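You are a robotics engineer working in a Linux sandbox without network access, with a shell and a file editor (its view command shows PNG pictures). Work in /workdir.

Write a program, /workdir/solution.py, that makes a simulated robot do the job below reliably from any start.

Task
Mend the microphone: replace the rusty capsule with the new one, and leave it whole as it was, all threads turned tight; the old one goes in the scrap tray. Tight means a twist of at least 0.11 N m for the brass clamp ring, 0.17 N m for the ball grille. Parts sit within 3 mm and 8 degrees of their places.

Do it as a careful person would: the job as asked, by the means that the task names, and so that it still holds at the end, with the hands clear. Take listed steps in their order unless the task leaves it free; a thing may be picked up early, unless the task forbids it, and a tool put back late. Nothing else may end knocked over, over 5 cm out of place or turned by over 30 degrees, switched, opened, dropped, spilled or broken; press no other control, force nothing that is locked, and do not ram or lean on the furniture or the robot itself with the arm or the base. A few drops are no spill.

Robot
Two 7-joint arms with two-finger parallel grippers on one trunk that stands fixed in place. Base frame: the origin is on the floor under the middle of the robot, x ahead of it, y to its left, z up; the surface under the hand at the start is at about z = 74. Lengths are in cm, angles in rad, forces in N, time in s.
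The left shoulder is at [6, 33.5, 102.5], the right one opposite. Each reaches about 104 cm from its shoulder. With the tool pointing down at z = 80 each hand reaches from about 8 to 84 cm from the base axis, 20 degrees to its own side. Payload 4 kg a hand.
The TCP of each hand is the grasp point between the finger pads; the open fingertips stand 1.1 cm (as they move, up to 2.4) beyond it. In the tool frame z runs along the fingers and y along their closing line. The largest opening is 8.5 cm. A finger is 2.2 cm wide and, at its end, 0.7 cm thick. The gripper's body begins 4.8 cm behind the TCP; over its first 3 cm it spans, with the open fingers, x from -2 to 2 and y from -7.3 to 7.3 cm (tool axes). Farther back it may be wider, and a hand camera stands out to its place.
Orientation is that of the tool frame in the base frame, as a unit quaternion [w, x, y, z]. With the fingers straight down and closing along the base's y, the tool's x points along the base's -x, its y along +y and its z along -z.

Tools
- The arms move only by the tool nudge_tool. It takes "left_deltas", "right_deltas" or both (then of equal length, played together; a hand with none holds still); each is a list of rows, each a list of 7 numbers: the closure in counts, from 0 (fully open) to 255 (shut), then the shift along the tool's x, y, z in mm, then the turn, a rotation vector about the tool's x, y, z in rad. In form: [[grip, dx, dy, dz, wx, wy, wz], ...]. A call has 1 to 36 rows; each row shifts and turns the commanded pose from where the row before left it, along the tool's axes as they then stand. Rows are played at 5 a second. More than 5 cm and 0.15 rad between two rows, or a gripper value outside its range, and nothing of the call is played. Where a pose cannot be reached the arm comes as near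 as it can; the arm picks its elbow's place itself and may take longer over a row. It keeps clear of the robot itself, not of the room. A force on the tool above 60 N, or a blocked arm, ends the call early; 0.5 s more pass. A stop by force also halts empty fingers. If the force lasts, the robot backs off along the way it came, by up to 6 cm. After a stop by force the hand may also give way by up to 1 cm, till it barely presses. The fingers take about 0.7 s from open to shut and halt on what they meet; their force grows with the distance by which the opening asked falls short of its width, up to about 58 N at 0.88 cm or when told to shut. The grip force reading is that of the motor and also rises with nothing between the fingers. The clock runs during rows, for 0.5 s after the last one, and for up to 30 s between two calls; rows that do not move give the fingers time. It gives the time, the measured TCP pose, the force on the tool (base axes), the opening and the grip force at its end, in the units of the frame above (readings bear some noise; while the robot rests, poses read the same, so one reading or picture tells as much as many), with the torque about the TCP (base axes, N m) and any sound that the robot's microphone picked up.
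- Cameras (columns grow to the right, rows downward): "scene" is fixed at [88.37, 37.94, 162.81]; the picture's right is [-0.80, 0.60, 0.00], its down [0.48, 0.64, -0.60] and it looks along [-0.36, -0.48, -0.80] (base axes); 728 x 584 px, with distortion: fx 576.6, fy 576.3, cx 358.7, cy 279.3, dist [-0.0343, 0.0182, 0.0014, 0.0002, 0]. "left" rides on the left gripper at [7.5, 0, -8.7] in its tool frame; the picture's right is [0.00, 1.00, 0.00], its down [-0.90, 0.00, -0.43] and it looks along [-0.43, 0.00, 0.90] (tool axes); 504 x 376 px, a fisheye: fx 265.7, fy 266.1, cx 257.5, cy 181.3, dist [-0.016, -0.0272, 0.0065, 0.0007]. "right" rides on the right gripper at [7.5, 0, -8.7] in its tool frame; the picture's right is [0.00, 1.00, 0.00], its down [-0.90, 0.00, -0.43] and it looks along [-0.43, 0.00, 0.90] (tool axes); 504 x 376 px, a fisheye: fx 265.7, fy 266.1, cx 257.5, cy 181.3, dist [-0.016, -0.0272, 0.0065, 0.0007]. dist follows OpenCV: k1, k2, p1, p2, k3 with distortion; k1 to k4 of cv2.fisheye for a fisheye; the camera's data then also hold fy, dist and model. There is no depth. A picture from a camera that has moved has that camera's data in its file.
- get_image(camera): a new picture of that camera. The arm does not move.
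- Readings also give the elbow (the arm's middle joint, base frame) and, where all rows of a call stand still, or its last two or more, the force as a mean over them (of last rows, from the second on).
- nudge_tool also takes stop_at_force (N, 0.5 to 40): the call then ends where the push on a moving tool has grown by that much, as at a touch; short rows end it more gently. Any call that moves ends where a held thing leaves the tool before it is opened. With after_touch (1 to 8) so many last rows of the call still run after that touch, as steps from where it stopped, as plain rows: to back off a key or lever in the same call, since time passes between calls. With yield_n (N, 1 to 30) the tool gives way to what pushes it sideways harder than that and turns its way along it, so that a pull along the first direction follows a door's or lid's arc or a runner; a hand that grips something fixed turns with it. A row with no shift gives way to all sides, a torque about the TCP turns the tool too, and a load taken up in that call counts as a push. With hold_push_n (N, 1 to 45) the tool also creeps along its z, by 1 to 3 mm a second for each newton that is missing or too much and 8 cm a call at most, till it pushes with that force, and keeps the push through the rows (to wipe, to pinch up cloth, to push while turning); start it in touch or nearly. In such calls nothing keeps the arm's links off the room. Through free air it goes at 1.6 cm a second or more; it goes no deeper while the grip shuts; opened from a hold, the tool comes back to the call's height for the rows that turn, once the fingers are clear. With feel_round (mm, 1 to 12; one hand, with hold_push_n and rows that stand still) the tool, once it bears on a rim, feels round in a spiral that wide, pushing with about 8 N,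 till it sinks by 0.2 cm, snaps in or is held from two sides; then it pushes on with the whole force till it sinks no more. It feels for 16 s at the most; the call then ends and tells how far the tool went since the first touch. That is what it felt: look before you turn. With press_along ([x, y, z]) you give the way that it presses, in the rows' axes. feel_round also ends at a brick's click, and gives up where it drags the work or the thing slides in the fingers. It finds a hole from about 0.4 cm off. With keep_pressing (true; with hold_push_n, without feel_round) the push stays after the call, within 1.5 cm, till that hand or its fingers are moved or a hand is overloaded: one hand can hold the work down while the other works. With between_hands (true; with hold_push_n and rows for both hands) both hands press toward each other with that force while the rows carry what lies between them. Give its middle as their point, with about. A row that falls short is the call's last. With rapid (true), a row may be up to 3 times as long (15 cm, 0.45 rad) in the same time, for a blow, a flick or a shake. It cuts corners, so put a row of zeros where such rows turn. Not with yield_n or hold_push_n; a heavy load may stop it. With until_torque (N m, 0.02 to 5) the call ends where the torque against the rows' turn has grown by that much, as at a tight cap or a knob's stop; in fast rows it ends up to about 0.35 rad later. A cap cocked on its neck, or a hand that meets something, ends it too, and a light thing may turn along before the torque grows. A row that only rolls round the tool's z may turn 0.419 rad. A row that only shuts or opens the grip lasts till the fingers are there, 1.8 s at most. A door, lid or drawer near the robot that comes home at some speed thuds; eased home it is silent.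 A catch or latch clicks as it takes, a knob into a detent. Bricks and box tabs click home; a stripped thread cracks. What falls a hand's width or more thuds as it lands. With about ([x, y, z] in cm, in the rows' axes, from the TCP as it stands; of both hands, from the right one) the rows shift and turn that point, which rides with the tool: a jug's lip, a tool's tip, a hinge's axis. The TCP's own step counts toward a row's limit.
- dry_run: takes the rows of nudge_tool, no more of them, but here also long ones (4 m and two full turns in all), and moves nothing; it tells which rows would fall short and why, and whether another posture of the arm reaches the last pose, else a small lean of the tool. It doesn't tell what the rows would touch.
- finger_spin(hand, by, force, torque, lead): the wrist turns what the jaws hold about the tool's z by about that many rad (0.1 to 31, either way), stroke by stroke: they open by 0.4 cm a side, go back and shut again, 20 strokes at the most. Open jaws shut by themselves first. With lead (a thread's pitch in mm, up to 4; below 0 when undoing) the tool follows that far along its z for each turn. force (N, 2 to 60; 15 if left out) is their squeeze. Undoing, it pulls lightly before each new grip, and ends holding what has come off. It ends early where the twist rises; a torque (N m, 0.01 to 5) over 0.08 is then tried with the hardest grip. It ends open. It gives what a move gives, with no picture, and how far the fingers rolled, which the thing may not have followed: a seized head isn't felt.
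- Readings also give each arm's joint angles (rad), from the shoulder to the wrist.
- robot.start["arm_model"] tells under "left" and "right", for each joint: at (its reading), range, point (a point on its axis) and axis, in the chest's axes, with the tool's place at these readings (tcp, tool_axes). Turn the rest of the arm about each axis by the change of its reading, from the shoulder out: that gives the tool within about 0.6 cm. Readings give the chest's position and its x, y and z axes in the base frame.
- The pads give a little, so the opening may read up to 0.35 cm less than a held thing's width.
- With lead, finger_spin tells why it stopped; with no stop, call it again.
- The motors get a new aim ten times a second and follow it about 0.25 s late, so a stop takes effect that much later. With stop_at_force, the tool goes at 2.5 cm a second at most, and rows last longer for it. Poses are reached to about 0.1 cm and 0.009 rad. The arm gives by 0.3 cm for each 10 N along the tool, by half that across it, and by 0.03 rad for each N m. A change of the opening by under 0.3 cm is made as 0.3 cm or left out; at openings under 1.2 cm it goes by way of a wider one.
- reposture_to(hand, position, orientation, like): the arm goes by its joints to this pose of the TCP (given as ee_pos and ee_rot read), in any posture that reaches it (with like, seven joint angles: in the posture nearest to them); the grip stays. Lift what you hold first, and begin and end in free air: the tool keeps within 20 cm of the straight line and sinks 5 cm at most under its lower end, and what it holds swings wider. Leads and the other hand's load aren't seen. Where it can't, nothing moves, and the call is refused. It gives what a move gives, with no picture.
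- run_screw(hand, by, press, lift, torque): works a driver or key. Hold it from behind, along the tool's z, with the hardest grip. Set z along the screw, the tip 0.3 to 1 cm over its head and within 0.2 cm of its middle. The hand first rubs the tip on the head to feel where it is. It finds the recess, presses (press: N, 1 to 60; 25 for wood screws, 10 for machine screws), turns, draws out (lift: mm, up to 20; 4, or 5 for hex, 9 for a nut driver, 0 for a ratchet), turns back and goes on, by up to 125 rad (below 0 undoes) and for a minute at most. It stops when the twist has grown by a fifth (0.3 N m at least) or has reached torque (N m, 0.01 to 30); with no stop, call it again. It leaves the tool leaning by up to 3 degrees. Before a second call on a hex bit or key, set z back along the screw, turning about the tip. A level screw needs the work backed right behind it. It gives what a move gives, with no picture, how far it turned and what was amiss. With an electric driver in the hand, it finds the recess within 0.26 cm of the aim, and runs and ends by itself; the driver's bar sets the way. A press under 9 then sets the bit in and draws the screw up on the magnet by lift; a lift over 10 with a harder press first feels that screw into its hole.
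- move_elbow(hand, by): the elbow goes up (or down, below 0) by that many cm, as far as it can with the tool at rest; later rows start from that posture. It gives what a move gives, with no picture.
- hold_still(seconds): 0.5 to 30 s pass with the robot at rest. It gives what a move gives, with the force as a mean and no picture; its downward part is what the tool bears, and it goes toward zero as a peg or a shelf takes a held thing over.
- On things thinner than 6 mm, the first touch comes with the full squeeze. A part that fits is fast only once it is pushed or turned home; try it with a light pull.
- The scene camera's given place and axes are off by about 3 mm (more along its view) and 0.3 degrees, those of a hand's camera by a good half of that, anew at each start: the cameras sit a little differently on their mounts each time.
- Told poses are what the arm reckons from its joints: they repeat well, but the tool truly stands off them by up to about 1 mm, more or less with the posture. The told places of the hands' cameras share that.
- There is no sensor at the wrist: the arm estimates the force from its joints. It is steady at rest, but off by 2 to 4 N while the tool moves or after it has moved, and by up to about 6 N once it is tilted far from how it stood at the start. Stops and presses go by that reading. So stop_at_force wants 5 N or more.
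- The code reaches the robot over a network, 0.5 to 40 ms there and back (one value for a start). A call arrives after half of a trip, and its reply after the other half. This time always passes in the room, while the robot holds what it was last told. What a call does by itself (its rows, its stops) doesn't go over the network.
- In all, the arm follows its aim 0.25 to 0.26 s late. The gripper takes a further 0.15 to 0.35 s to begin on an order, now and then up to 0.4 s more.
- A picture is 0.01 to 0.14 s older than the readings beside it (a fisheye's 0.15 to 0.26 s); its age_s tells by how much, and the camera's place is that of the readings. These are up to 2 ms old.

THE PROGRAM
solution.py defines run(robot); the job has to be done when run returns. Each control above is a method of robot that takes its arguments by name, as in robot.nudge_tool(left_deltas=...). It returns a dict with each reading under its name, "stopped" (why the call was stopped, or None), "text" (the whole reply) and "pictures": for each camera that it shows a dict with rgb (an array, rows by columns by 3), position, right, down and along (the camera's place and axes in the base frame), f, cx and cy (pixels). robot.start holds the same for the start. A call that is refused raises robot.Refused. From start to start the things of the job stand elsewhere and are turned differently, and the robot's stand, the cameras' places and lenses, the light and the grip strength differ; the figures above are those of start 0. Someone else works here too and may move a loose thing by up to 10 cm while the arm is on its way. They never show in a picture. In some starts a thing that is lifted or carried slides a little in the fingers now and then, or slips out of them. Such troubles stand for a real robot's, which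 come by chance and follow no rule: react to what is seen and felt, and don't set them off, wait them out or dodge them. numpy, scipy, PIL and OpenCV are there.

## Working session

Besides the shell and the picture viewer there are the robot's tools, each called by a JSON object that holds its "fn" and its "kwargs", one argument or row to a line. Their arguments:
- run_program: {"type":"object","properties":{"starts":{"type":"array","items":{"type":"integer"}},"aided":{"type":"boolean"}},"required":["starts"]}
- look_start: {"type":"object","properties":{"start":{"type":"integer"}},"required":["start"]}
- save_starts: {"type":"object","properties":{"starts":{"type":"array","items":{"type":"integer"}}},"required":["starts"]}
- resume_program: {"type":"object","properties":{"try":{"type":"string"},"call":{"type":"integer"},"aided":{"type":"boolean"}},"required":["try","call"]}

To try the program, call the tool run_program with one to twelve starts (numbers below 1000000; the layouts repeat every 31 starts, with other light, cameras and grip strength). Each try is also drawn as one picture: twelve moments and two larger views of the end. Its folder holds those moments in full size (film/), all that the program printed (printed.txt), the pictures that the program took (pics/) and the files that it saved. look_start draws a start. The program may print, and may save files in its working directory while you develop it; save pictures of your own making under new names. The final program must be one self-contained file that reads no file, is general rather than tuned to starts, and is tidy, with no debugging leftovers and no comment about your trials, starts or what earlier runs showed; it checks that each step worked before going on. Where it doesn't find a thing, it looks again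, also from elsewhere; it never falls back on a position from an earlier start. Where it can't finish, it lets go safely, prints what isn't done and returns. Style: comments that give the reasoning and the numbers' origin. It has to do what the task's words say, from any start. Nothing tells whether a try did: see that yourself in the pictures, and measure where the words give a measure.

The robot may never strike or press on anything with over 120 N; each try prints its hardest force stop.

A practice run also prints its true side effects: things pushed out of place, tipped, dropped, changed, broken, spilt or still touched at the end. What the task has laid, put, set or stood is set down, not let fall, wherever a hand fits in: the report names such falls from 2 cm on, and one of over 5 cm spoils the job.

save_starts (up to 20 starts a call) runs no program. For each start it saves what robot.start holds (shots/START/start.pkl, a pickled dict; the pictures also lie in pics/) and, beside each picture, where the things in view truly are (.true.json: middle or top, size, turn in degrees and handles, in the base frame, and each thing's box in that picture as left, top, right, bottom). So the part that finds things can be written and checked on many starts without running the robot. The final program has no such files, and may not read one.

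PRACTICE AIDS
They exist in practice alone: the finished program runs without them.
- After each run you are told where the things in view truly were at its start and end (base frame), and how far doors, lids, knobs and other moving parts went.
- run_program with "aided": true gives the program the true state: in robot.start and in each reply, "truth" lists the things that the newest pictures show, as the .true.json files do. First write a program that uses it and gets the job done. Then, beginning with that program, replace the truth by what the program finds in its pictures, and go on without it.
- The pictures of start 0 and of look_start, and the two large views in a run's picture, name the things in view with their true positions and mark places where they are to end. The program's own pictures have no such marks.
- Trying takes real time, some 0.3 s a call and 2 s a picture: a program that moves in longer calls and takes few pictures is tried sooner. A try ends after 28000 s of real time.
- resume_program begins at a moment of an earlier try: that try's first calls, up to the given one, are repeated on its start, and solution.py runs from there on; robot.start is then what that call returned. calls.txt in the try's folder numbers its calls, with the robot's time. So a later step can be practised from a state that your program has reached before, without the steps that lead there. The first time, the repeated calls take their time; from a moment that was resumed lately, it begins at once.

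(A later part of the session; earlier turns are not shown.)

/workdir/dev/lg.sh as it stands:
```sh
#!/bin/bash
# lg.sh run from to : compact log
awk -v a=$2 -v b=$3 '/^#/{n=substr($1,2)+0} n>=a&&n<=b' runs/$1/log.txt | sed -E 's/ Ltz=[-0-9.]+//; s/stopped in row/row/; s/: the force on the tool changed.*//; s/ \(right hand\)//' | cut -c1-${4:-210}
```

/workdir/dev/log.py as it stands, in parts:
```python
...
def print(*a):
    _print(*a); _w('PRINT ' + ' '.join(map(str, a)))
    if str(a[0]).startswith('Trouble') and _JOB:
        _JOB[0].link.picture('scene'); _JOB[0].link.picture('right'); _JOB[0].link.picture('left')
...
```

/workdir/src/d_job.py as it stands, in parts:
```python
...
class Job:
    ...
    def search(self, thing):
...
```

{"fn": "run_program", "kwargs": {
  "starts": [214,207,221,220,230,231,232,235,236,237,239,241],
  "aided": true
}}

```text
start 214: the program ran to its end; ended at 497 s after 253 calls; force stops 0; side effects: none; picture: runs/034_start214/film.png
truly, at the start (base frame, cm): new capsule middle [60.9, -21.5, 76.7], turned 72.0 degrees; ball grille middle [64.0, -4.0, 89.7], turned 90.0 degrees; scrap tray top [68.6, 12.6, 74.4], turned 72.0 degrees; microphone leaflet middle [43.9, -2.9, 87.3], turned 94.0 degrees; microphone handle middle [64.0, -4.0, 82.0], turned 90.0 degrees; capsule block middle [60.9, -21.5, 74.9], turned 72.0 degrees; scrap tray middle [68.6, 12.6, 75.2], turned 72.0 degrees; service stand middle [64.0, -4.0, 76.8], turned 90.0 degrees
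truly, at the end (base frame, cm): ball grille middle [64.0, -3.9, 89.7], turned 2.0 degrees; rusty capsule middle [70.0, 12.4, 75.5], turned 83.0 degrees; scrap tray top [68.6, 12.7, 74.4], turned 72.0 degrees; microphone handle middle [64.0, -3.9, 82.0], turned 85.0 degrees; capsule block middle [61.0, -21.5, 74.9], turned 73.0 degrees; service stand middle [64.0, -4.0, 76.8], turned 90.0 degrees; microphone leaflet middle [43.9, -2.9, 87.3], turned 94.0 degrees; scrap tray middle [68.6, 12.7, 75.2], turned 72.0 degrees
The clamp ring is tight: 0.58 N m after 13.1 rad.
Trouble: the pop filter isn't where it was.
Trouble: the ball grille has left the fingers.
The ball grille is tight: 0.47 N m after 16.0 rad.
The microphone is mended.
real 2533 s, cpu 6 s

start 207: the program ran to its end; ended at 476 s after 222 calls; force stops 0; side effects: none; picture: runs/034_start207/film.png
truly, at the start (base frame, cm): new capsule middle [62.3, -10.7, 76.7], turned 70.0 degrees; ball grille middle [64.0, 6.0, 89.7], turned 90.0 degrees; scrap tray top [64.4, 29.5, 74.4], turned 77.0 degrees; microphone leaflet middle [40.6, 9.0, 87.3], turned 81.0 degrees
truly, at the end (base frame, cm): ball grille middle [64.1, 6.0, 89.7], turned 29.0 degrees; rusty capsule middle [65.9, 29.3, 75.5], turned 158.0 degrees; scrap tray top [64.5, 29.6, 74.4], turned 77.0 degrees; microphone handle middle [64.1, 6.0, 82.0], turned 91.0 degrees; capsule block middle [62.3, -10.7, 74.9], turned 70.0 degrees; service stand middle [64.0, 6.0, 76.8], turned 90.0 degrees; microphone leaflet middle [40.6, 9.0, 87.3], turned 81.0 degrees; scrap tray middle [64.5, 29.6, 75.2], turned 77.0 degrees
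The clamp ring is tight: 0.41 N m after 13.4 rad.
The ball grille is tight: 0.33 N m after 16.0 rad.
The microphone is mended.
real 2456 s, cpu 6 s

start 221: the program ran to its end; ended at 469 s after 237 calls; force stops 0; side effects: none; picture: runs/034_start221/film.png
truly, at the start (base frame, cm): new capsule middle [64.3, -20.8, 76.7], turned 94.0 degrees; ball grille middle [59.0, -4.0, 89.7], turned 90.0 degrees; scrap tray top [64.3, 17.6, 74.4], turned 109.0 degrees; microphone leaflet middle [36.2, -12.0, 87.3], turned 80.0 degrees; microphone handle middle [59.0, -4.0, 82.0], turned 90.0 degrees; service stand middle [59.0, -4.0, 76.8], turned 90.0 degrees; capsule block middle [64.3, -20.8, 74.9], turned 94.0 degrees
truly, at the end (base frame, cm): ball grille middle [59.0, -4.1, 89.7], turned -75.0 degrees; rusty capsule middle [65.4, 16.5, 75.5], turned 79.0 degrees; scrap tray top [64.3, 17.6, 74.4], turned 109.0 degrees; microphone handle middle [59.0, -4.1, 82.0], turned 77.0 degrees; capsule block middle [64.2, -20.8, 74.9], turned 94.0 degrees; service stand middle [59.1, -4.1, 76.8], turned 90.0 degrees; microphone leaflet middle [36.2, -12.0, 87.3], turned 80.0 degrees; scrap tray middle [64.3, 17.6, 75.2], turned 109.0 degrees
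The clamp ring is tight: 0.41 N m after 12.8 rad.
The ball grille is tight: 0.55 N m after 16.0 rad.
The microphone is mended.
real 2355 s, cpu 5 s

start 220: the program ran to its end; ended at 480 s after 241 calls; force stops 0; side effects: none; picture: runs/034_start220/film.png
truly, at the start (base frame, cm): new capsule middle [62.2, -28.2, 76.7], turned 71.0 degrees; ball grille middle [59.0, -9.0, 89.7], turned 90.0 degrees; scrap tray top [61.9, 16.6, 74.4], turned 68.0 degrees; microphone leaflet middle [38.3, -4.9, 87.3], turned 85.0 degrees; microphone handle middle [59.0, -9.0, 82.0], turned 90.0 degrees; capsule block middle [62.2, -28.2, 74.9], turned 71.0 degrees; scrap tray middle [61.9, 16.6, 75.2], turned 68.0 degrees; service stand middle [59.0, -9.0, 76.8], turned 90.0 degrees
truly, at the end (base frame, cm): ball grille middle [59.0, -8.9, 89.7], turned -81.0 degrees; rusty capsule middle [63.4, 16.4, 75.5], turned 88.0 degrees; scrap tray top [62.0, 16.6, 74.4], turned 68.0 degrees; microphone handle middle [59.0, -8.9, 82.0], turned 76.0 degrees; service stand middle [59.0, -9.0, 76.8], turned 90.0 degrees; capsule block middle [62.2, -28.2, 74.9], turned 71.0 degrees; microphone leaflet middle [38.3, -4.9, 87.3], turned 85.0 degrees
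The clamp ring is tight: 0.36 N m after 12.8 rad.
Trouble: the pop filter has left the fingers.
The ball grille is tight: 0.49 N m after 16.0 rad.
The microphone is mended.
real 2451 s, cpu 5 s

start 230: the program ran to its end; ended at 484 s after 236 calls; force stops 0; side effects: none; picture: runs/034_start230/film.png
truly, at the start (base frame, cm): new capsule middle [61.2, -33.0, 76.7], turned 122.0 degrees; ball grille middle [64.0, -14.0, 89.7], turned 90.0 degrees; scrap tray top [64.4, 3.5, 74.4], turned 71.0 degrees; microphone leaflet middle [44.2, -4.4, 87.3], turned 83.0 degrees; microphone handle middle [64.0, -14.0, 82.0], turned 90.0 degrees
truly, at the end (base frame, cm): ball grille middle [64.1, -14.0, 89.7], turned -64.0 degrees; rusty capsule middle [66.2, 3.5, 75.5], turned 91.0 degrees; scrap tray top [64.5, 3.5, 74.4], turned 71.0 degrees; microphone handle middle [64.1, -14.0, 82.0], turned 75.0 degrees; service stand middle [64.1, -14.0, 76.8], turned 90.0 degrees; capsule block middle [61.2, -33.1, 74.9], turned 122.0 degrees; microphone leaflet middle [44.2, -4.4, 87.3], turned 83.0 degrees; scrap tray middle [64.5, 3.5, 75.2], turned 71.0 degrees
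The clamp ring is tight: 0.57 N m after 13.1 rad.
The ball grille is tight: 0.65 N m after 16.3 rad.
The microphone is mended.
real 2511 s, cpu 5 s

start 231: the program ran to its end; ended at 447 s after 263 calls; force stops 0; side effects: mr old was dropped, not set down; picture: runs/034_start231/film.png
truly, at the start (base frame, cm): new capsule middle [57.8, -13.1, 76.7], turned 118.0 degrees; ball grille middle [59.0, 6.0, 89.7], turned 90.0 degrees; scrap tray top [62.5, 30.0, 74.4], turned 86.0 degrees; microphone leaflet middle [38.5, 11.8, 87.3], turned 81.0 degrees; microphone handle middle [59.0, 6.0, 82.0], turned 90.0 degrees; capsule block middle [57.8, -13.1, 74.9], turned 118.0 degrees; service stand middle [59.0, 6.0, 76.8], turned 90.0 degrees; scrap tray middle [62.5, 30.0, 75.2], turned 86.0 degrees
truly, at the end (base frame, cm): black pop filter middle [66.5, -18.8, 75.4], turned 95.0 degrees; new capsule middle [59.0, 6.0, 89.3], turned 118.0 degrees; brass clamp ring middle [53.3, -22.7, 74.7], turned 61.0 degrees; ball grille middle [66.2, -7.3, 76.9], turned 100.0 degrees; rusty capsule middle [51.2, -20.1, 75.1], turned 102.0 degrees; scrap tray top [62.5, 30.0, 74.4], turned 86.0 degrees; microphone handle middle [59.0, 6.0, 82.0], turned 90.0 degrees; service stand middle [59.0, 6.0, 76.8], turned 90.0 degrees; capsule block middle [57.8, -13.1, 74.9], turned 118.0 degrees; microphone leaflet middle [38.5, 11.8, 87.3], turned 81.0 degrees; scrap tray middle [62.5, 30.0, 75.2], turned 86.0 degrees
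Trouble: the clamp ring has left the fingers.
Trouble: the rusty capsule found no floor.
Trouble: the rusty capsule wasn't gripped.
Trouble: the rusty capsule wasn't gripped.
Trouble: the rusty capsule wasn't gripped.
Trouble: the rusty capsule wasn't gripped.
Trouble: the fingers met something at the clamp ring.
Trouble: the fingers met something at the clamp ring.
Trouble: the fingers met something at the clamp ring.
Trouble: the fingers met something at the clamp ring.
Trouble: the fingers met something at the clamp ring.
Not done: putting the rusty capsule in the tray, fitting the clamp ring, fitting the pop filter, fitting the ball grille, leaving the microphone in its stand.
real 2040 s, cpu 7 s

start 232: the program ran to its end; ended at 465 s after 230 calls; force stops 0; side effects: none; picture: runs/034_start232/film.png
truly, at the start (base frame, cm): new capsule middle [63.3, -26.0, 76.7], turned 67.0 degrees; ball grille middle [59.0, -14.0, 89.7], turned 90.0 degrees; scrap tray top [62.3, 6.5, 74.4], turned 89.0 degrees; microphone handle middle [59.0, -14.0, 82.0], turned 90.0 degrees; microphone leaflet middle [37.5, -7.7, 87.3], turned 95.0 degrees; scrap tray middle [62.3, 6.5, 75.2], turned 89.0 degrees; capsule block middle [63.3, -26.0, 74.9], turned 67.0 degrees; service stand middle [59.0, -14.0, 76.8], turned 90.0 degrees
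truly, at the end (base frame, cm): ball grille middle [59.0, -14.0, 89.7], turned -68.0 degrees; rusty capsule middle [63.6, 6.6, 75.5], turned 90.0 degrees; scrap tray top [62.3, 6.5, 74.4], turned 89.0 degrees; microphone handle middle [59.0, -14.0, 82.0], turned 91.0 degrees; capsule block middle [63.3, -26.0, 74.9], turned 67.0 degrees; service stand middle [59.0, -14.0, 76.8], turned 90.0 degrees; microphone leaflet middle [37.5, -7.7, 87.3], turned 95.0 degrees; scrap tray middle [62.3, 6.5, 75.2], turned 89.0 degrees
The clamp ring is tight: 0.35 N m after 12.8 rad.
The ball grille is tight: 0.36 N m after 16.0 rad.
The microphone is mended.
real 2410 s, cpu 5 s

start 235: the program ran to its end; ended at 494 s after 267 calls; force stops 0; side effects: none; picture: runs/034_start235/film.png
truly, at the start (base frame, cm): new capsule middle [57.1, -10.9, 76.7], turned 87.0 degrees; ball grille middle [59.0, 6.0, 89.7], turned 90.0 degrees; scrap tray top [58.6, 28.0, 74.4], turned 120.0 degrees; microphone leaflet middle [37.3, 17.2, 87.3], turned 86.0 degrees; capsule block middle [57.1, -10.9, 74.9], turned 87.0 degrees; microphone handle middle [59.0, 6.0, 82.0], turned 90.0 degrees; service stand middle [59.0, 6.0, 76.8], turned 90.0 degrees; scrap tray middle [58.6, 28.0, 75.2], turned 120.0 degrees
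truly, at the end (base frame, cm): ball grille middle [59.0, 6.0, 89.7], turned -1.0 degrees; rusty capsule middle [60.9, 29.8, 75.5], turned -132.0 degrees; scrap tray top [58.6, 28.0, 74.4], turned 120.0 degrees; microphone handle middle [59.0, 6.0, 82.0], turned 75.0 degrees; capsule block middle [57.2, -10.9, 74.9], turned 87.0 degrees; service stand middle [59.0, 6.0, 76.8], turned 90.0 degrees; microphone leaflet middle [37.3, 17.2, 87.3], turned 86.0 degrees; scrap tray middle [58.6, 28.0, 75.2], turned 120.0 degrees
Trouble: the pop filter is still fast.
Trouble: the pop filter is still fast.
Trouble: the pop filter is still fast.
The clamp ring is tight: 0.40 N m after 12.8 rad.
Trouble: the right arm stopped in row 2 (right hand): the held thing left the tool; the commanded pose is now the measured one.
Trouble: the pop filter has left the fingers.
The ball grille is tight: 0.56 N m after 16.0 rad.
The microphone is mended.
real 2600 s, cpu 6 s

start 236: the program ran to its end; ended at 449 s after 220 calls; force stops 0; side effects: none; picture: runs/034_start236/film.png
truly, at the start (base frame, cm): new capsule middle [66.4, -29.1, 76.7], turned 71.0 degrees; ball grille middle [69.0, -9.0, 89.7], turned 90.0 degrees; scrap tray top [67.2, 12.5, 74.4], turned 110.0 degrees; microphone leaflet middle [46.2, -10.0, 87.3], turned 82.0 degrees; microphone handle middle [69.0, -9.0, 82.0], turned 90.0 degrees; scrap tray middle [67.2, 12.5, 75.2], turned 110.0 degrees; capsule block middle [66.4, -29.1, 74.9], turned 71.0 degrees
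truly, at the end (base frame, cm): ball grille middle [69.1, -9.0, 89.7], turned 27.0 degrees; rusty capsule middle [69.5, 12.4, 75.5], turned 87.0 degrees; scrap tray top [67.3, 12.5, 74.4], turned 110.0 degrees; microphone handle middle [69.1, -9.0, 82.0], turned 83.0 degrees; service stand middle [69.1, -9.0, 76.8], turned 90.0 degrees; capsule block middle [66.4, -29.1, 74.9], turned 71.0 degrees; microphone leaflet middle [46.2, -10.0, 87.3], turned 82.0 degrees; scrap tray middle [67.3, 12.5, 75.2], turned 110.0 degrees
The clamp ring is tight: 0.66 N m after 12.8 rad.
The ball grille is tight: 0.37 N m after 16.0 rad.
The microphone is mended.
real 2290 s, cpu 5 s

start 237: the program ran to its end; ended at 460 s after 231 calls; force stops 0; side effects: none; picture: runs/034_start237/film.png
truly, at the start (base frame, cm): new capsule middle [72.5, -26.1, 76.7], turned 56.0 degrees; ball grille middle [69.0, -14.0, 89.7], turned 90.0 degrees; scrap tray top [63.6, 2.4, 74.4], turned 84.0 degrees; microphone leaflet middle [45.7, -16.5, 87.3], turned 94.0 degrees; scrap tray middle [63.6, 2.4, 75.2], turned 84.0 degrees; microphone handle middle [69.0, -14.0, 82.0], turned 90.0 degrees; service stand middle [69.0, -14.0, 76.8], turned 90.0 degrees
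truly, at the end (base frame, cm): ball grille middle [69.0, -14.0, 89.7], turned 19.0 degrees; rusty capsule middle [64.8, 2.9, 75.5], turned 94.0 degrees; scrap tray top [63.6, 2.4, 74.4], turned 84.0 degrees; microphone handle middle [69.0, -14.0, 82.0], turned 85.0 degrees; capsule block middle [72.4, -26.0, 74.9], turned 56.0 degrees; service stand middle [69.0, -14.0, 76.8], turned 90.0 degrees; microphone leaflet middle [45.7, -16.5, 87.3], turned 94.0 degrees; scrap tray middle [63.6, 2.4, 75.2], turned 84.0 degrees
The clamp ring is tight: 0.38 N m after 12.8 rad.
Trouble: the pop filter isn't where it was.
The ball grille is tight: 0.48 N m after 16.0 rad.
The microphone is mended.
real 2369 s, cpu 5 s

start 239: the program ran to its end; ended at 460 s after 220 calls; force stops 0; side effects: none; picture: runs/034_start239/film.png
truly, at the start (base frame, cm): new capsule middle [62.0, -18.8, 76.7], turned 55.0 degrees; ball grille middle [64.0, 1.0, 89.7], turned 90.0 degrees; scrap tray top [69.1, 20.1, 74.4], turned 76.0 degrees; microphone leaflet middle [38.8, 8.4, 87.3], turned 93.0 degrees; microphone handle middle [64.0, 1.0, 82.0], turned 90.0 degrees; scrap tray middle [69.1, 20.1, 75.2], turned 76.0 degrees; capsule block middle [62.0, -18.8, 74.9], turned 55.0 degrees; service stand middle [64.0, 1.0, 76.8], turned 90.0 degrees
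truly, at the end (base frame, cm): ball grille middle [64.1, 1.0, 89.7], turned 7.0 degrees; rusty capsule middle [70.5, 20.9, 75.5], turned -140.0 degrees; scrap tray top [69.1, 20.2, 74.4], turned 76.0 degrees; microphone handle middle [64.1, 1.0, 82.0], turned 78.0 degrees; service stand middle [64.0, 1.0, 76.8], turned 90.0 degrees; capsule block middle [62.1, -18.9, 74.9], turned 55.0 degrees; microphone leaflet middle [38.8, 8.4, 87.3], turned 93.0 degrees; scrap tray middle [69.1, 20.2, 75.2], turned 76.0 degrees
The clamp ring is tight: 0.26 N m after 12.8 rad.
The ball grille is tight: 0.58 N m after 16.0 rad.
The microphone is mended.
real 2346 s, cpu 5 s

start 241: the program ran to its end; ended at 480 s after 245 calls; force stops 0; side effects: none; picture: runs/034_start241/film.png
truly, at the start (base frame, cm): new capsule middle [73.3, -26.0, 76.7], turned 62.0 degrees; ball grille middle [69.0, -9.0, 89.7], turned 90.0 degrees; scrap tray top [70.8, 7.1, 74.4], turned 98.0 degrees; microphone leaflet middle [48.6, -21.1, 87.3], turned 87.0 degrees; microphone handle middle [69.0, -9.0, 82.0], turned 90.0 degrees; scrap tray middle [70.8, 7.1, 75.2], turned 98.0 degrees
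truly, at the end (base frame, cm): ball grille middle [69.0, -9.0, 89.7], turned 29.0 degrees; rusty capsule middle [72.4, 7.4, 75.5], turned 89.0 degrees; scrap tray top [70.8, 7.1, 74.4], turned 98.0 degrees; microphone handle middle [69.0, -9.0, 82.0], turned 90.0 degrees; microphone leaflet middle [48.6, -21.1, 87.3], turned 87.0 degrees; capsule block middle [73.3, -26.0, 74.9], turned 62.0 degrees; service stand middle [69.0, -9.0, 76.8], turned 90.0 degrees; scrap tray middle [70.8, 7.1, 75.2], turned 98.0 degrees
Trouble: the clamp ring has left the fingers.
The clamp ring is tight: 0.31 N m after 12.8 rad.
The ball grille is tight: 0.54 N m after 16.0 rad.
The microphone is mended.
real 2397 s, cpu 6 s
```

```bash
cd /workdir; grep -n "PRINT" runs/034_start231/log.txt | head -4; n=$(grep -B1 "found no floor" runs/034_start231/log.txt | head -1 | cut -d' ' -f1 | tr -d '#'); dev/lg.sh 034_start231 $((n-34)) $((n+14)) 260
```

```text
78:PRINT Trouble: the clamp ring has left the fingers.
124:PRINT Trouble: the rusty capsule found no floor.
150:PRINT Trouble: the rusty capsule wasn't gripped.
172:PRINT Trouble: the rusty capsule wasn't gripped.
#66 t=161.6 (10) recover:ring R p=[58.93,6.01,90.22] j7=-0.64 f=[-1.7,-0.7,1.7] tz=0.06 w=3.13 ff=28.9 Lz=83.17 Lfz=-0.1 TRUTH R[59.1,6.0,88.5]y-50t0 O[59.1,6.0,89.3]y90t0
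#67 t=162.7 (6) recover:ring R p=[58.94,6.01,90.23] j7=-0.64 f=[-0.1,0.5,1.0] tz=0.07 w=5.15 ff=0.0 Lz=83.16 Lfz=0.4 TRUTH R[59.0,6.0,88.5]y-50t0 O[59.0,6.0,89.3]y90t0
#68 t=163.4 (3) remove:ring/take_off:ring/unscrew:ring/press_handle L p=[59.02,6.1,83.16] j7=2.64 f=[-2.5,3.7,6.6] tz=0.14 w=3.16 ff=48.3
#69 t=166.6 (12) remove:ring/take_off:ring/unscrew:ring/straddle:ring/travel R p=[58.94,5.99,95.42] j7=-2.54 f=[-1.2,2.8,-0.2] tz=-0.06 w=5.15 ff=0.0 Lz=83.16 Lfz=6.4
#70 t=169.3 (10) remove:ring/take_off:ring/unscrew:ring/straddle:ring R p=[58.9,5.98,90.17] j7=-2.52 f=[-1.9,0.6,0.9] tz=0.16 w=5.15 ff=0.1 Lz=83.16 Lfz=6.5
#71 t=170.7 (7) remove:ring/take_off:ring/unscrew:ring/grip:ring R p=[59.03,6.02,90.2] j7=-2.53 f=[0.7,0.3,0.5] tz=0.12 w=3.13 ff=27.2 Lz=83.16 Lfz=5.8
#72 t=171.6 (6) remove:ring/take_off:ring/unscrew:ring R p=[58.94,6.0,90.9] j7=-2.53 f=[0.4,-0.4,0.0] tz=0.07 w=3.07 ff=26.9 Lz=83.17 Lfz=6.7 TRUTH R[58.9,6.0,89.2]y-51t1 O[59.0,5.9,89.3]y90t0
#73 t=173.9 (15) remove:ring/take_off:ring R p=[58.96,6.06,95.02] j7=-2.54 f=[-0.6,1.0,-0.6] tz=-0.06 w=3.07 ff=26.3 Lz=83.17 Lfz=6.6 TRUTH R[59.0,6.0,93.3]y-51t1
#74 t=177.9 (20) remove:ring/park/travel R p=[55.95,-11.96,97.18] j7=-0.45 f=[-2.2,2.3,-0.2] tz=0.0 w=3.07 ff=26.7 Lz=83.17 Lfz=6.9 TRUTH R[56.0,-12.0,95.5]y63t1
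#75 PIC right remove:ring/park 
#76 t=179.4 (7) remove:ring/park R p=[53.25,-22.73,97.28] j7=-0.26 f=[-0.3,1.7,-2.3] tz=-0.14 w=3.07 ff=27.0 Lz=83.16 Lfz=6.4 TRUTH R[53.3,-22.7,95.6]y63t1
#77 t=181.2 (10) remove:ring/park/set_down:ring R p=[53.3,-22.68,79.46] j7=-0.29 f=[0.3,1.4,-0.2] tz=0.01 w=3.04 ff=25.4 Lz=83.16 Lfz=6.0 TRUTH R[53.3,-22.7,77.7]y61t1
#78 t=183.8 (15) remove:ring/park/set_down:ring R p=[53.21,-22.76,76.47] j7=-0.29 f=[-1.9,2.1,0.9] tz=0.08 w=3.04 ff=25.0 Lz=83.16 Lfz=0.1 STOP row 10
#79 t=184.9 (5) remove:ring/park/set_down:ring R p=[53.3,-22.69,76.47] j7=-0.29 f=[-1.8,2.0,0.3] tz=0.06 w=4.8 ff=0.0 Lz=83.16 Lfz=-0.1 TRUTH R[53.3,-22.7,74.7]y61t0
#80 t=188.2 (12) scrap/take_off:capsule/unplug:capsule/straddle:capsule/travel R p=[58.95,6.09,95.54] j7=-0.66 f=[-1.0,-1.1,-0.3] tz=-0.11 w=4.0 ff=0.0 Lz=83.16 Lfz=-0.2
#81 t=190.6 (9) scrap/take_off:capsule/unplug:capsule/straddle:capsule R p=[58.9,6.06,91.39] j7=-0.67 f=[-0.7,1.6,0.9] tz=-0.05 w=4.0 ff=0.1 Lz=83.16 Lfz=-0.2
#82 t=191.3 (4) scrap/take_off:capsule/unplug:capsule R p=[58.92,6.06,91.47] j7=-0.67 f=[-0.7,1.7,1.0] tz=-0.04 w=4.0 ff=0.1 Lz=83.16 Lfz=-0.1
#83 t=194.1 (12) scrap/take_off:capsule/unplug:capsule R p=[58.51,5.77,95.6] j7=-0.19 f=[-0.9,2.1,-0.4] tz=-0.33 w=4.0 ff=0.1 Lz=83.16 Lfz=0.3 TRUTH O[59.0,6.0,89.3]y90t0
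#84 t=196.2 (10) scrap/take_off:capsule/unplug:capsule R p=[58.59,5.84,91.63] j7=-0.22 f=[-1.3,1.2,3.1] tz=-0.22 w=4.0 ff=0.0 Lz=83.16 Lfz=0.1 TRUTH O[59.0,5.9,89.3]y90t0
#85 t=197.5 (6) scrap/take_off:capsule/unplug:capsule/pull:capsule/grip:capsule R p=[58.63,5.75,91.61] j7=-0.22 f=[1.0,0.6,-0.6] tz=-0.2 w=1.92 ff=47.5 Lz=83.16 Lfz=0.2 TRUTH O[59.0,6.0,89.3]y90t0
#86 t=198.5 (5) scrap/take_off:capsule/unplug:capsule/pull:capsule R p=[58.63,5.73,91.61] j7=-0.22 f=[2.0,0.7,-6.2] tz=-0.21 w=1.92 ff=47.6 L p=[59.01,6.09,83.16] j7=2.64 f=[-2.6,5.0,3.9] tz=0.0 w=3.16 ff=47.4
#87 t=199.4 (5) scrap/take_off:capsule/unplug:capsule/pull:capsule R p=[58.65,5.72,91.64] j7=-0.21 f=[0.9,0.9,-11.2] tz=-0.22 w=1.92 ff=47.9 L p=[59.02,6.09,83.19] j7=2.64 f=[-3.3,5.7,8.4] tz=0.03 w=3.16 ff=47.9
#88 t=201.1 (7) scrap/take_off:capsule/unplug:capsule/pull:capsule R p=[58.62,5.74,92.39] j7=-0.21 f=[0.5,2.7,3.6] tz=-0.27 w=1.92 ff=47.2 L p=[59.03,6.07,83.13] j7=2.64 f=[-3.9,5.5,10.8] tz=0.18 w=3.16 ff=47.7 {heard: pop} TRUTH O[59.0,6.0,90.1]y89t2
#89 t=202.6 (6) scrap/take_off:capsule/unplug:capsule/pull:capsule/press_handle L p=[59.01,6.08,83.15] j7=2.64 f=[-2.5,2.2,-3.5] tz=0.08 w=3.16 ff=47.8 TRUTH O[59.0,5.9,90.0]y89t2
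#90 t=204.7 (9) scrap/take_off:capsule/unplug:capsule R p=[58.55,5.85,94.43] j7=-0.20 f=[-1.5,-0.9,-0.2] tz=-0.22 w=1.92 ff=48.0 Lz=83.32 Lfz=-3.3 TRUTH O[58.9,6.1,92.1]y89t2 H[59.1,6.0,82.2]y90t1
#91 t=206.4 (8) scrap/take_off:capsule R p=[58.86,6.09,94.45] j7=-0.04 f=[0.6,1.2,-2.2] tz=-0.12 w=1.92 ff=48.3 Lz=83.32 Lfz=-4.4 TRUTH O[58.2,5.6,92.3]y94t34
#92 t=207.1 (3) scrap/release/press_handle L p=[59.06,6.07,83.32] j7=2.64 f=[-2.6,2.7,-3.9] tz=0.12 w=3.16 ff=48.1 TRUTH O[58.2,5.5,92.2]y94t34
#93 t=209.4 (9) scrap/release L p=[59.0,6.05,83.23] j7=2.64 f=[-1.2,3.3,-1.8] tz=0.06 w=8.53 ff=0.1 TRUTH O[58.2,5.6,92.2]y94t34 H[59.0,6.0,82.0]y90t0
#94 t=213.7 (14) scrap/release L p=[44.97,42.08,115.08] j7=1.78 f=[-0.6,0.6,1.0] tz=-0.05 w=8.53 ff=0.0
#95 t=216.4 (10) scrap/find_tray/search/travel R p=[57.12,30.36,98.43] j7=-0.90 f=[-0.8,-0.9,-0.1] tz=-0.15 w=1.92 ff=48.0 Lz=114.97 Lfz=0.1 TRUTH O[57.0,31.2,96.3]y57t26
#96 PIC right scrap/find_tray/search O[56.9,31.2,96.2]y57t26
     find scrap tray [62.48 30.15 74.  ] q=0.95
#97 t=218.3 (5) scrap/find_tray/travel R p=[59.53,30.15,88.03] j7=-0.87 f=[0.2,1.5,-0.1] tz=-0.21 w=1.92 ff=47.6 Lz=114.98 Lfz=-0.3 TRUTH O[59.4,30.9,85.8]y54t25
#98 PIC right scrap/find_tray 
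     find scrap tray [62.32 30.24 74.  ] q=0.94
#99 t=220.0 (5) scrap/set_down:capsule R p=[61.13,28.9,80.69] j7=-0.84 f=[0.5,1.2,-2.4] tz=-0.18 w=1.92 ff=48.2 Lz=114.97 Lfz=0.1 TRUTH O[61.0,29.7,78.5]y54t25
#100 t=221.2 (4) scrap/set_down:capsule R p=[61.15,28.89,80.01] j7=-0.84 f=[1.4,1.5,-2.1] tz=-0.13 w=1.92 ff=47.7 Lz=114.97 Lfz=0.2 STOP row 3
PRINT Trouble: the rusty capsule found no floor.
#101 PIC scene  O[61.0,29.7,77.9]y54t25
#102 PIC right  O[61.0,29.7,77.8]y54t25
#103 PIC left  
#104 t=226.2 (13) recover:capsule/park/travel R p=[55.8,-11.93,98.44] j7=-0.40 f=[1.7,0.6,-1.0] tz=-0.06 w=1.92 ff=47.5 Lz=114.97 Lfz=0.6 TRUTH O[55.0,-11.9,96.2]y55t34
#105 PIC right recover:capsule/park 
#106 t=228.1 (5) recover:capsule/park R p=[62.2,-28.45,98.37] j7=-0.08 f=[-0.2,1.1,-2.0] tz=-0.12 w=1.92 ff=47.4 Lz=114.98 Lfz=0.5 TRUTH O[61.4,-28.5,96.2]y55t34
#107 t=229.9 (6) recover:capsule/park/set_down:capsule R p=[62.26,-28.53,80.77] j7=-0.08 f=[-0.2,1.1,1.5] tz=-0.21 w=1.92 ff=47.9 Lz=114.97 Lfz=0.5 TRUTH O[61.4,-28.6,78.6]y55t34
#108 t=232.5 (10) recover:capsule/park/set_down:capsule R p=[62.17,-28.55,77.95] j7=-0.08 f=[0.2,0.6,2.4] tz=0.09 w=1.92 ff=47.8 Lz=114.97 Lfz=0.5 STOP row 10
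#109 t=233.6 (3) recover:capsule/park/set_down:capsule R p=[62.16,-28.56,77.95] j7=-0.08 f=[0.1,0.7,2.1] tz=0.08 w=3.56 ff=0.0 Lz=114.97 Lfz=0.4 TRUTH O[63.3,-27.8,75.1]y111t95
#110 t=238.5 (14) scrap/in_tray/search/travel R p=[57.53,30.16,95.59] j7=-0.88 f=[1.0,0.2,-1.1] tz=-0.07 w=8.53 ff=0.1 Lz=114.97 Lfz=0.2
#111 PIC right scrap/in_tray/search 
     find scrap tray [62.42 30.19 74.  ] q=0.94
#112 t=242.4 (7) scrap/fetch:capsule/search/travel R p=[62.31,-28.55,95.52] j7=-0.07 f=[-1.9,3.4,-1.0] tz=-0.15 w=8.53 ff=0.0 Lz=114.98 Lfz=0.2
#113 PIC right scrap/fetch:capsule/search 
     find rusty capsule [ 64.1  -27.76  74.  ] q=0.58
     find pop filter [ 66.45 -18.65  74.  ] q=0.99
     find ball grille [66.22 -7.08 74.  ] q=0.69
     find clamp ring [ 53.2  -22.64  74.  ] q=0.98
#114 t=245.2 (4) scrap/fetch:capsule/travel R p=[64.17,-27.76,81.88] j7=0.37 f=[-0.3,0.0,-0.5] tz=-0.18 w=8.53 ff=0.2 Lz=114.97 Lfz=0.2
```

```bash
cd /workdir; python3 dev/turns.py '034*'; echo; python3 dev/ins.py filter '034*' 2>&1 | tail -14
```

```text
034_207 51N H90 H91 H91 5.1:-0.00 10.4:.07 11.6:.07 11.8:.10 12.1:.20 12.4:-0.00 12.6:.41 12.9:.03 H91 5.0:-0.04 10.2:.07 14.4:.00 14.7:.12 15.0:.33 15.3:.28 H91
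034_214 36N H90 H90 H90 4.8:.00 5.2:-0.01 10.0:.01 10.4:-0.01 11.0:-0.01 11.2:.12 11.5:.20 11.7:.22 12.0:.58(86) H86 H86 4.8:.01(86) 5.2:.04(86) 10.1S:.00(86) 10.4:.01(86) 13.8:-0.01(86) 14.1:.08(86) 14.3:.33(86) 14.6:.47(85) H85
034_220 30N H90 H91 H91 4.6:-0.01 5.2:-0.01 9.6:-0.05 10.1:.01 10.6:-0.03 10.9:.10 11.1:.12 11.3:.36(86) H86 4.6:.02(85) 5.1:-0.00(85) 9.5:.08(85) 10.1:.01(85) 13.2:.02(85) 13.5:.05(85) 13.8:.28(85) 14.1:.49(76) H76
034_221 41N H89 H89 H88 4.6:.03 5.1:.00 9.6:.03 10.1:-0.01 10.7:-0.01 10.9:.08 11.2:.22 11.4:.41(81) H81 4.6:.06(81) 5.0:.00(81) 9.6:.02(81) 10.1:.02(81) 13.4:.05(81) 13.7:.09(81) 14.0:.33(81) 14.3:.55(77) H77
034_230 38N H90 H90 H90 4.8:-0.00 5.3:-0.07 9.9:.10 10.3:-0.01 10.8:.01 11.0:.10 11.3:.15 11.5:.23 11.7:.57(79) H79 4.8:.00(79) 5.3:.03(79) 9.9:-0.07(79) 10.4:.03(79) 13.4:.07(79) 13.7:.09(79) 14.0:.31(79) 14.3:.12(79) 14.6:.65(75) H75
034_231 48N H90 H90 H90 H90 H90 H90 H90 H90 H90 H90 H90 H90
034_232 48N H90 H91 H91 4.6:.04 5.2:-0.01 9.6:.01 10.1:-0.02 10.5:.02 10.7:.12 11.0:.14 11.2:.35 H91 4.5:-0.14 5.1:.07 9.5:.04 10.0:-0.01 13.1:.08 13.4:.12 13.7:.36 13.9:.26 H91
034_235 27N H90 H90 H90 H90 H90 H90 4.8:.05 9.7:-0.04 10.0:.01 11.1:.00 11.3:.10 11.6:.12 11.8:.40(85) H85 4.8:.00(85) 9.8:.02(85) 14.0:-0.03(85) 14.3:.06(84) 14.6:.35(82) 14.9:.56(75) H75
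034_236 44N H89 H90 H89 5.1:.04 10.1:-0.01 11.2:.00 11.5:.08 11.7:.26 12.0:.66(85) H85 5.0:-0.03(85) 10.1:-0.05(84) 14.0:.06(84) 14.3:.09(84) 14.6:.21(84) 14.9:.37(83) H83
034_237 52N H90 H90 H90 5.0:-0.07 5.4:-0.06 10.3:.00 11.1:.04 11.4:.12 11.6:.18 11.9:.38(87) H87 5.0:-0.08(87) 5.4:-0.00(87) 10.3:.18(87) 13.9:-0.03(87) 14.2:.06(87) 14.5:.15(86) 14.8:.48(85) H85
034_239 44N H90 H90 H90 4.8:.08 5.2:-0.03 10.1:.05 11.1:.09 11.3:.08 11.6:.20 11.8:.26 H90 5.0:.01 10.0:-0.07 14.1:.01 14.4:.10 14.7:.20 15.0:.58(78) H78
034_241 43N H91 H91 H91 5.1:-0.13 5.5:.02 6.4S:-0.05 6.6:-0.07 10.4:-0.07 11.1:.04 11.4:.08 11.6:.25 11.9:.31 H91 5.0:-0.11 10.1:.03 14.0:.02 14.3:.10 14.6:.22 14.9:.54 H90

Traceback (most recent call last):
  File "/workdir/dev/ins.py", line 16, in <module>
    if out[-1].startswith('|'): out.append(f"part-tcp({F[0]-p[0]:+.1f},{F[1]-p[1]:+.1f},{F[2]-p[2]:+.1f})t{t} tcp-mic({p[0]-N[0]:+.1f},{p[1]-N[1]:+.1f}) w{m[3]}")
       ~~~^^^^
IndexError: list index out of range
```

```bash
cd /workdir; cat > dev/wind.py <<'EOF'
"""short strokes: hand turn, part turn, handle turn (deg), twist"""
import re,glob,sys,numpy as np
for d in sorted(sum((glob.glob('runs/'+p) for p in sys.argv[1:]),[])):
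    try: L=open(d+'/log.txt').read().split('\n')
    except: continue
    Y={}; out=[]; g=None; ld=None; last=''
    for l in L:
        for k,y in re.findall(r'\b([A-Z])\[.*?\]y(-?\d+)t',l): Y[k]=int(y)
        if ' R p=' not in l or 'screw_on' not in l or 'lower_on' in l or 'Ltz' not in l: continue
        w=l.split()[3]; k='R' if 'ring' in w else 'G'
        if k!=last: out.append('\n    '+k)
        last=k
        j,tz,ff,lt=[float(re.search(p,l)[1]) for p in(r'j7=(\S+)',r' tz=(\S+)',r'ff=(\S+)',r'Ltz=(\S+)')]
        if '/grip' in w: g=(j,Y[k],Y['H'],ff); ld=None
        elif ff>5 and g: ld=(j,Y[k],Y['H'],tz,lt)
        elif ld:
            dj=np.degrees(g[0]-ld[0]); wrap=lambda a:(a+180)%360-180
            if dj<26: out.append(f"[{dj:.0f} p{-wrap(ld[1]-g[1])} h{-wrap(ld[2]-g[2])}/{-wrap(Y['H']-g[2])} {ld[3]-tz:.2f},{lt-ld[4]:.2f}]".replace('0.','.'))
            g=ld=None
    print(d[5:],*out)
EOF
python3 dev/wind.py '034*'
```

```text
034_start207 
    R [15 p15 h0/0 .12,.09] [15 p16 h1/0 .18,.22] [16 p1 h0/0 -.01,.00] [15 p1 h1/0 .31,.52] [15 p0 h0/0 .02,.03] 
    G [18 p18 h0/0 .10,.13] [17 p18 h1/0 .44,.21] [18 p5 h1/0 .29,.26]
034_start214 
    R [26 p28 h0/0 .00,-.02] [23 p25 h0/0 -.03,.01] [14 p16 h0/0 .11,.12] [14 p15 h0/0 .16,.24] [14 p2 h0/0 .21,.22] [14 p4 h5/4 .59,.56] 
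    G [25 p26 h0/0 .05,.04] [18 p18 h0/0 .01,.00] [17 p18 h0/0 .08,.08] [17 p16 h1/0 .31,.35] [16 p8 h2/1 .40,.55]
034_start220 
    R [14 p15 h1/0 .11,.08] [14 p10 h1/0 .16,.08] [13 p13 h5/5 .37,.35] 
    G [16 p19 h0/0 .07,.04] [15 p18 h1/0 .26,.30] [16 p17 h10/9 .53,.46]
034_start221 
    R [14 p15 h0/0 .08,.08] [14 p15 h0/0 .20,.23] [13 p13 h7/7 .41,.42] 
    G [17 p19 h1/0 .07,.10] [16 p17 h1/0 .31,.35] [16 p12 h4/4 .53,.56]
034_start230 
    R [25 p28 h0/0 .00,.03] [14 p16 h0/0 .10,.11] [14 p15 h0/0 .19,.10] [14 p2 h0/0 .17,.29] [13 p12 h11/10 .59,.55] 
    G [17 p18 h0/0 .09,.09] [16 p18 h1/0 .32,.30] [16 p5 h0/0 .12,.13] [17 p5 h5/4 .62,.68]
034_start231
034_start232 
    R [21 p24 h0/0 .07,-.02] [14 p15 h1/0 .07,.17] [13 p8 h1/0 .23,.06] [14 p9 h1/0 .44,.25] 
    G [16 p19 h1/0 .08,.16] [16 p18 h1/0 .28,.45] [16 p7 h1/0 .20,.31]
034_start235 
    R [20 p25 h0/0 .02,.01] [14 p15 h0/0 .10,.11] [14 p11 h0/0 .11,.14] [14 p14 h5/5 .46,.34] 
    G [17 p18 h0/0 .06,.06] [18 p17 h2/2 .35,.36] [16 p16 h8/7 .59,.53]
034_start236 
    R [14 p15 h0/0 .09,.08] [15 p13 h0/0 .19,.33] [14 p11 h5/4 .68,.63] 
    G [18 p18 h0/0 .09,.08] [17 p18 h0/0 .22,.21] [17 p9 h1/1 .42,.32]
034_start237 
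    R [24 p26 h0/0 -.08,-.03] [14 p15 h0/0 .11,.14] [14 p11 h0/0 .18,.19] [14 p12 h4/3 .29,.47] 
    G [24 p25 h0/0 -.01,.01] [17 p18 h1/0 .05,.07] [18 p15 h1/1 .14,.16] [17 p12 h2/1 .41,.55]
034_start239 
    R [21 p24 h0/0 .06,-.11] [15 p15 h0/0 .05,.10] [14 p15 h0/0 .24,.15] [14 p2 h0/0 .16,.35] 
    G [17 p18 h0/0 .04,.16] [17 p19 h1/0 .26,.13] [17 p17 h13/12 .72,.44]
034_start241 
    R [23 p24 h0/0 .01,.03] [15 p16 h0/0 -.07,-.06] [14 p15 h0/0 .09,.06] [15 p16 h1/0 .23,.27] [14 p2 h1/0 .33,.29] 
    G [17 p19 h1/0 .10,.09] [18 p18 h1/0 .20,.24] [17 p7 h2/1 .56,.51]
```

```bash
cd /workdir; n=$(grep -B1 "still fast" runs/034_start235/log.txt | head -1 | cut -d' ' -f1 | tr -d '#'); dev/lg.sh 034_start235 $((n-4)) $((n+34)) 250 | grep -v PIC
```

```text
#36 t=83.8 (4) remove:filter/take_off:filter/press_handle L p=[59.06,6.13,83.26] j7=2.64 f=[-1.6,-0.1,9.9] tz=-0.06 w=3.17 ff=26.5
#37 t=86.3 (14) remove:filter/take_off:filter/straddle:filter/travel R p=[59.04,5.95,95.52] j7=-0.62 f=[0.4,-1.4,0.4] tz=0.01 w=5.25 ff=0.0 Lz=83.26 Lfz=9.6 TRUTH F[59.0,6.0,90.4]y90t0 R[59.0,6.0,88.3]y90t0 H[59.0,6.0,82.0]y90t0
#38 t=88.2 (11) remove:filter/take_off:filter/straddle:filter R p=[59.04,5.94,92.05] j7=-0.62 f=[-1.3,-2.2,3.0] tz=0.06 w=5.25 ff=0.1 Lz=83.26 Lfz=10.1
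#39 t=89.9 (15) remove:filter/take_off:filter/grip:filter R p=[59.01,5.98,92.09] j7=-0.62 f=[-0.4,-2.2,2.3] tz=0.13 w=3.17 ff=10.4 Lz=83.26 Lfz=9.9
#40 t=91.3 (15) remove:filter/take_off:filter R p=[59.06,6.03,92.22] j7=-0.62 f=[-1.9,-2.0,-2.2] tz=0.04 w=3.17 ff=9.6 Lz=83.33 Lfz=1.4 STOP row 4
PRINT Trouble: the pop filter is still fast.
#44 t=93.5 (8) recover R p=[59.08,6.0,92.22] j7=-0.62 f=[-1.5,-2.4,-0.9] tz=0.04 w=5.15 ff=0.0 Lz=83.27 Lfz=-1.8 TRUTH F[59.0,5.9,90.4]y90t0 R[59.0,6.0,88.3]y90t0
#45 t=94.2 (5) recover/press_handle L p=[59.04,6.06,83.25] j7=2.65 f=[1.6,-1.7,-1.8] tz=-0.16 w=3.17 ff=26.5 TRUTH F[59.0,6.0,90.4]y90t0
#46 t=95.4 (7) recover/travel R p=[59.03,6.0,95.55] j7=-0.62 f=[-0.6,0.7,0.6] tz=0.11 w=5.15 ff=0.2 Lz=83.25 Lfz=-1.7
#47 t=96.1 (5) remove:filter/take_off:filter/press_handle L p=[59.05,6.07,83.25] j7=2.64 f=[0.3,0.2,7.4] tz=-0.24 w=3.17 ff=26.4
#48 t=96.8 (5) remove:filter/take_off:filter/straddle:filter/travel R p=[58.9,6.07,95.5] j7=-0.62 f=[0.6,-0.3,0.7] tz=0.07 w=5.15 ff=0.1 Lz=83.25 Lfz=7.4
#49 t=98.8 (14) remove:filter/take_off:filter/straddle:filter R p=[58.95,6.08,92.0] j7=-0.62 f=[0.0,-1.3,1.3] tz=0.0 w=5.15 ff=0.1 Lz=83.25 Lfz=7.5
#50 t=100.6 (17) remove:filter/take_off:filter/grip:filter R p=[58.98,5.99,92.04] j7=-0.62 f=[-0.4,-0.1,2.3] tz=0.02 w=3.17 ff=10.0 Lz=83.25 Lfz=7.4
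#51 t=102.0 (16) remove:filter/take_off:filter R p=[59.0,5.99,92.33] j7=-0.62 f=[-1.0,-3.4,-2.1] tz=0.03 w=3.17 ff=10.7 Lz=83.48 Lfz=0.7 STOP row 4
PRINT Trouble: the pop filter is still fast.
#55 t=104.2 (10) recover R p=[58.96,6.07,92.25] j7=-0.62 f=[-1.5,-2.2,1.2] tz=0.05 w=5.15 ff=0.1 Lz=83.46 Lfz=-1.2 TRUTH F[59.0,5.9,90.6]y90t0 R[59.0,5.9,88.5]y90t0
#56 t=104.9 (5) recover/press_handle L p=[59.05,6.03,83.26] j7=2.65 f=[0.0,-2.0,1.1] tz=-0.04 w=3.17 ff=27.0 TRUTH F[59.0,5.9,90.4]y90t0 R[59.0,5.9,88.3]y90t0 H[59.0,6.0,82.0]y90t0
#57 t=106.0 (6) recover/travel R p=[59.0,6.02,95.52] j7=-0.62 f=[-0.6,-1.3,0.9] tz=0.12 w=5.15 ff=0.0 Lz=83.26 Lfz=2.0
#58 t=106.8 (4) remove:filter/take_off:filter/press_handle L p=[59.05,6.03,83.26] j7=2.65 f=[-1.7,-0.4,11.2] tz=-0.05 w=3.17 ff=26.3
#59 t=107.5 (3) remove:filter/take_off:filter/straddle:filter/travel R p=[58.86,6.13,95.48] j7=-0.62 f=[0.3,-1.8,0.1] tz=0.08 w=5.15 ff=0.0 Lz=83.26 Lfz=11.3
#60 t=109.5 (10) remove:filter/take_off:filter/straddle:filter R p=[58.9,6.09,92.06] j7=-0.62 f=[-0.7,-0.4,1.4] tz=0.04 w=5.15 ff=0.1 Lz=83.26 Lfz=11.3
#61 t=111.4 (14) remove:filter/take_off:filter/grip:filter R p=[58.93,6.03,92.15] j7=-0.62 f=[-3.2,-3.5,4.7] tz=0.08 w=3.17 ff=10.1 Lz=83.25 Lfz=11.7 TRUTH F[59.0,6.0,90.4]y90t0 R[59.0,6.0,88.3]y90t0
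#62 t=112.7 (13) remove:filter/take_off:filter R p=[58.97,6.06,92.2] j7=-0.62 f=[-0.6,-0.9,-2.3] tz=0.12 w=3.17 ff=10.6 Lz=83.26 Lfz=1.8 STOP row 4
PRINT Trouble: the pop filter is still fast.
#66 t=114.9 (6) recover R p=[58.95,6.04,92.2] j7=-0.62 f=[-0.9,-0.5,-0.4] tz=0.06 w=5.15 ff=0.0 Lz=83.24 Lfz=0.0 TRUTH F[59.0,5.9,90.4]y90t0 R[59.0,6.0,88.3]y90t0
#67 t=115.6 (4) recover/press_handle L p=[59.07,6.07,83.24] j7=2.65 f=[0.7,-1.3,0.2] tz=-0.12 w=3.17 ff=26.8
#68 t=116.8 (5) recover/travel R p=[58.96,6.06,95.54] j7=-0.62 f=[1.6,-2.1,0.3] tz=0.07 w=5.15 ff=0.1 Lz=83.24 Lfz=-0.2
#69 t=117.5 (4) remove:filter/take_off:filter/press_handle L p=[59.07,6.08,83.23] j7=2.65 f=[-1.1,0.0,7.7] tz=-0.11 w=3.17 ff=27.0 TRUTH F[59.0,6.0,90.4]y90t0
#70 t=118.2 (5) remove:filter/take_off:filter/straddle:filter/travel R p=[58.91,6.06,95.53] j7=-0.62 f=[1.6,-2.0,0.3] tz=0.07 w=5.15 ff=0.0 Lz=83.23 Lfz=9.3 TRUTH F[59.1,6.0,90.4]y91t0
#71 t=120.2 (11) remove:filter/take_off:filter/straddle:filter R p=[58.95,6.1,92.07] j7=-0.62 f=[-0.2,-2.7,0.6] tz=0.14 w=5.15 ff=0.1 Lz=83.23 Lfz=9.3
#72 t=122.1 (15) remove:filter/take_off:filter/grip:filter R p=[58.96,6.07,92.1] j7=-0.62 f=[-1.9,-3.4,1.3] tz=0.13 w=3.17 ff=10.2 Lz=83.23 Lfz=8.6 TRUTH F[59.1,6.1,90.4]y90t1 R[59.1,6.0,88.3]y90t0
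#73 t=124.0 (15) remove:filter/take_off:filter R p=[58.91,6.07,95.34] j7=-0.62 f=[-0.1,-2.1,-1.1] tz=0.0 w=3.17 ff=9.7 Lz=83.23 Lfz=8.7 TRUTH F[59.1,6.1,93.6]y90t1 R[59.0,6.0,88.3]y90t0
#74 t=126.1 (14) remove:filter/park/travel R p=[55.94,-11.94,97.48] j7=-0.38 f=[1.4,-1.3,-1.2] tz=0.04 w=3.17 ff=10.2 Lz=83.23 Lfz=8.9 TRUTH F[56.1,-12.0,95.8]y90t1
```

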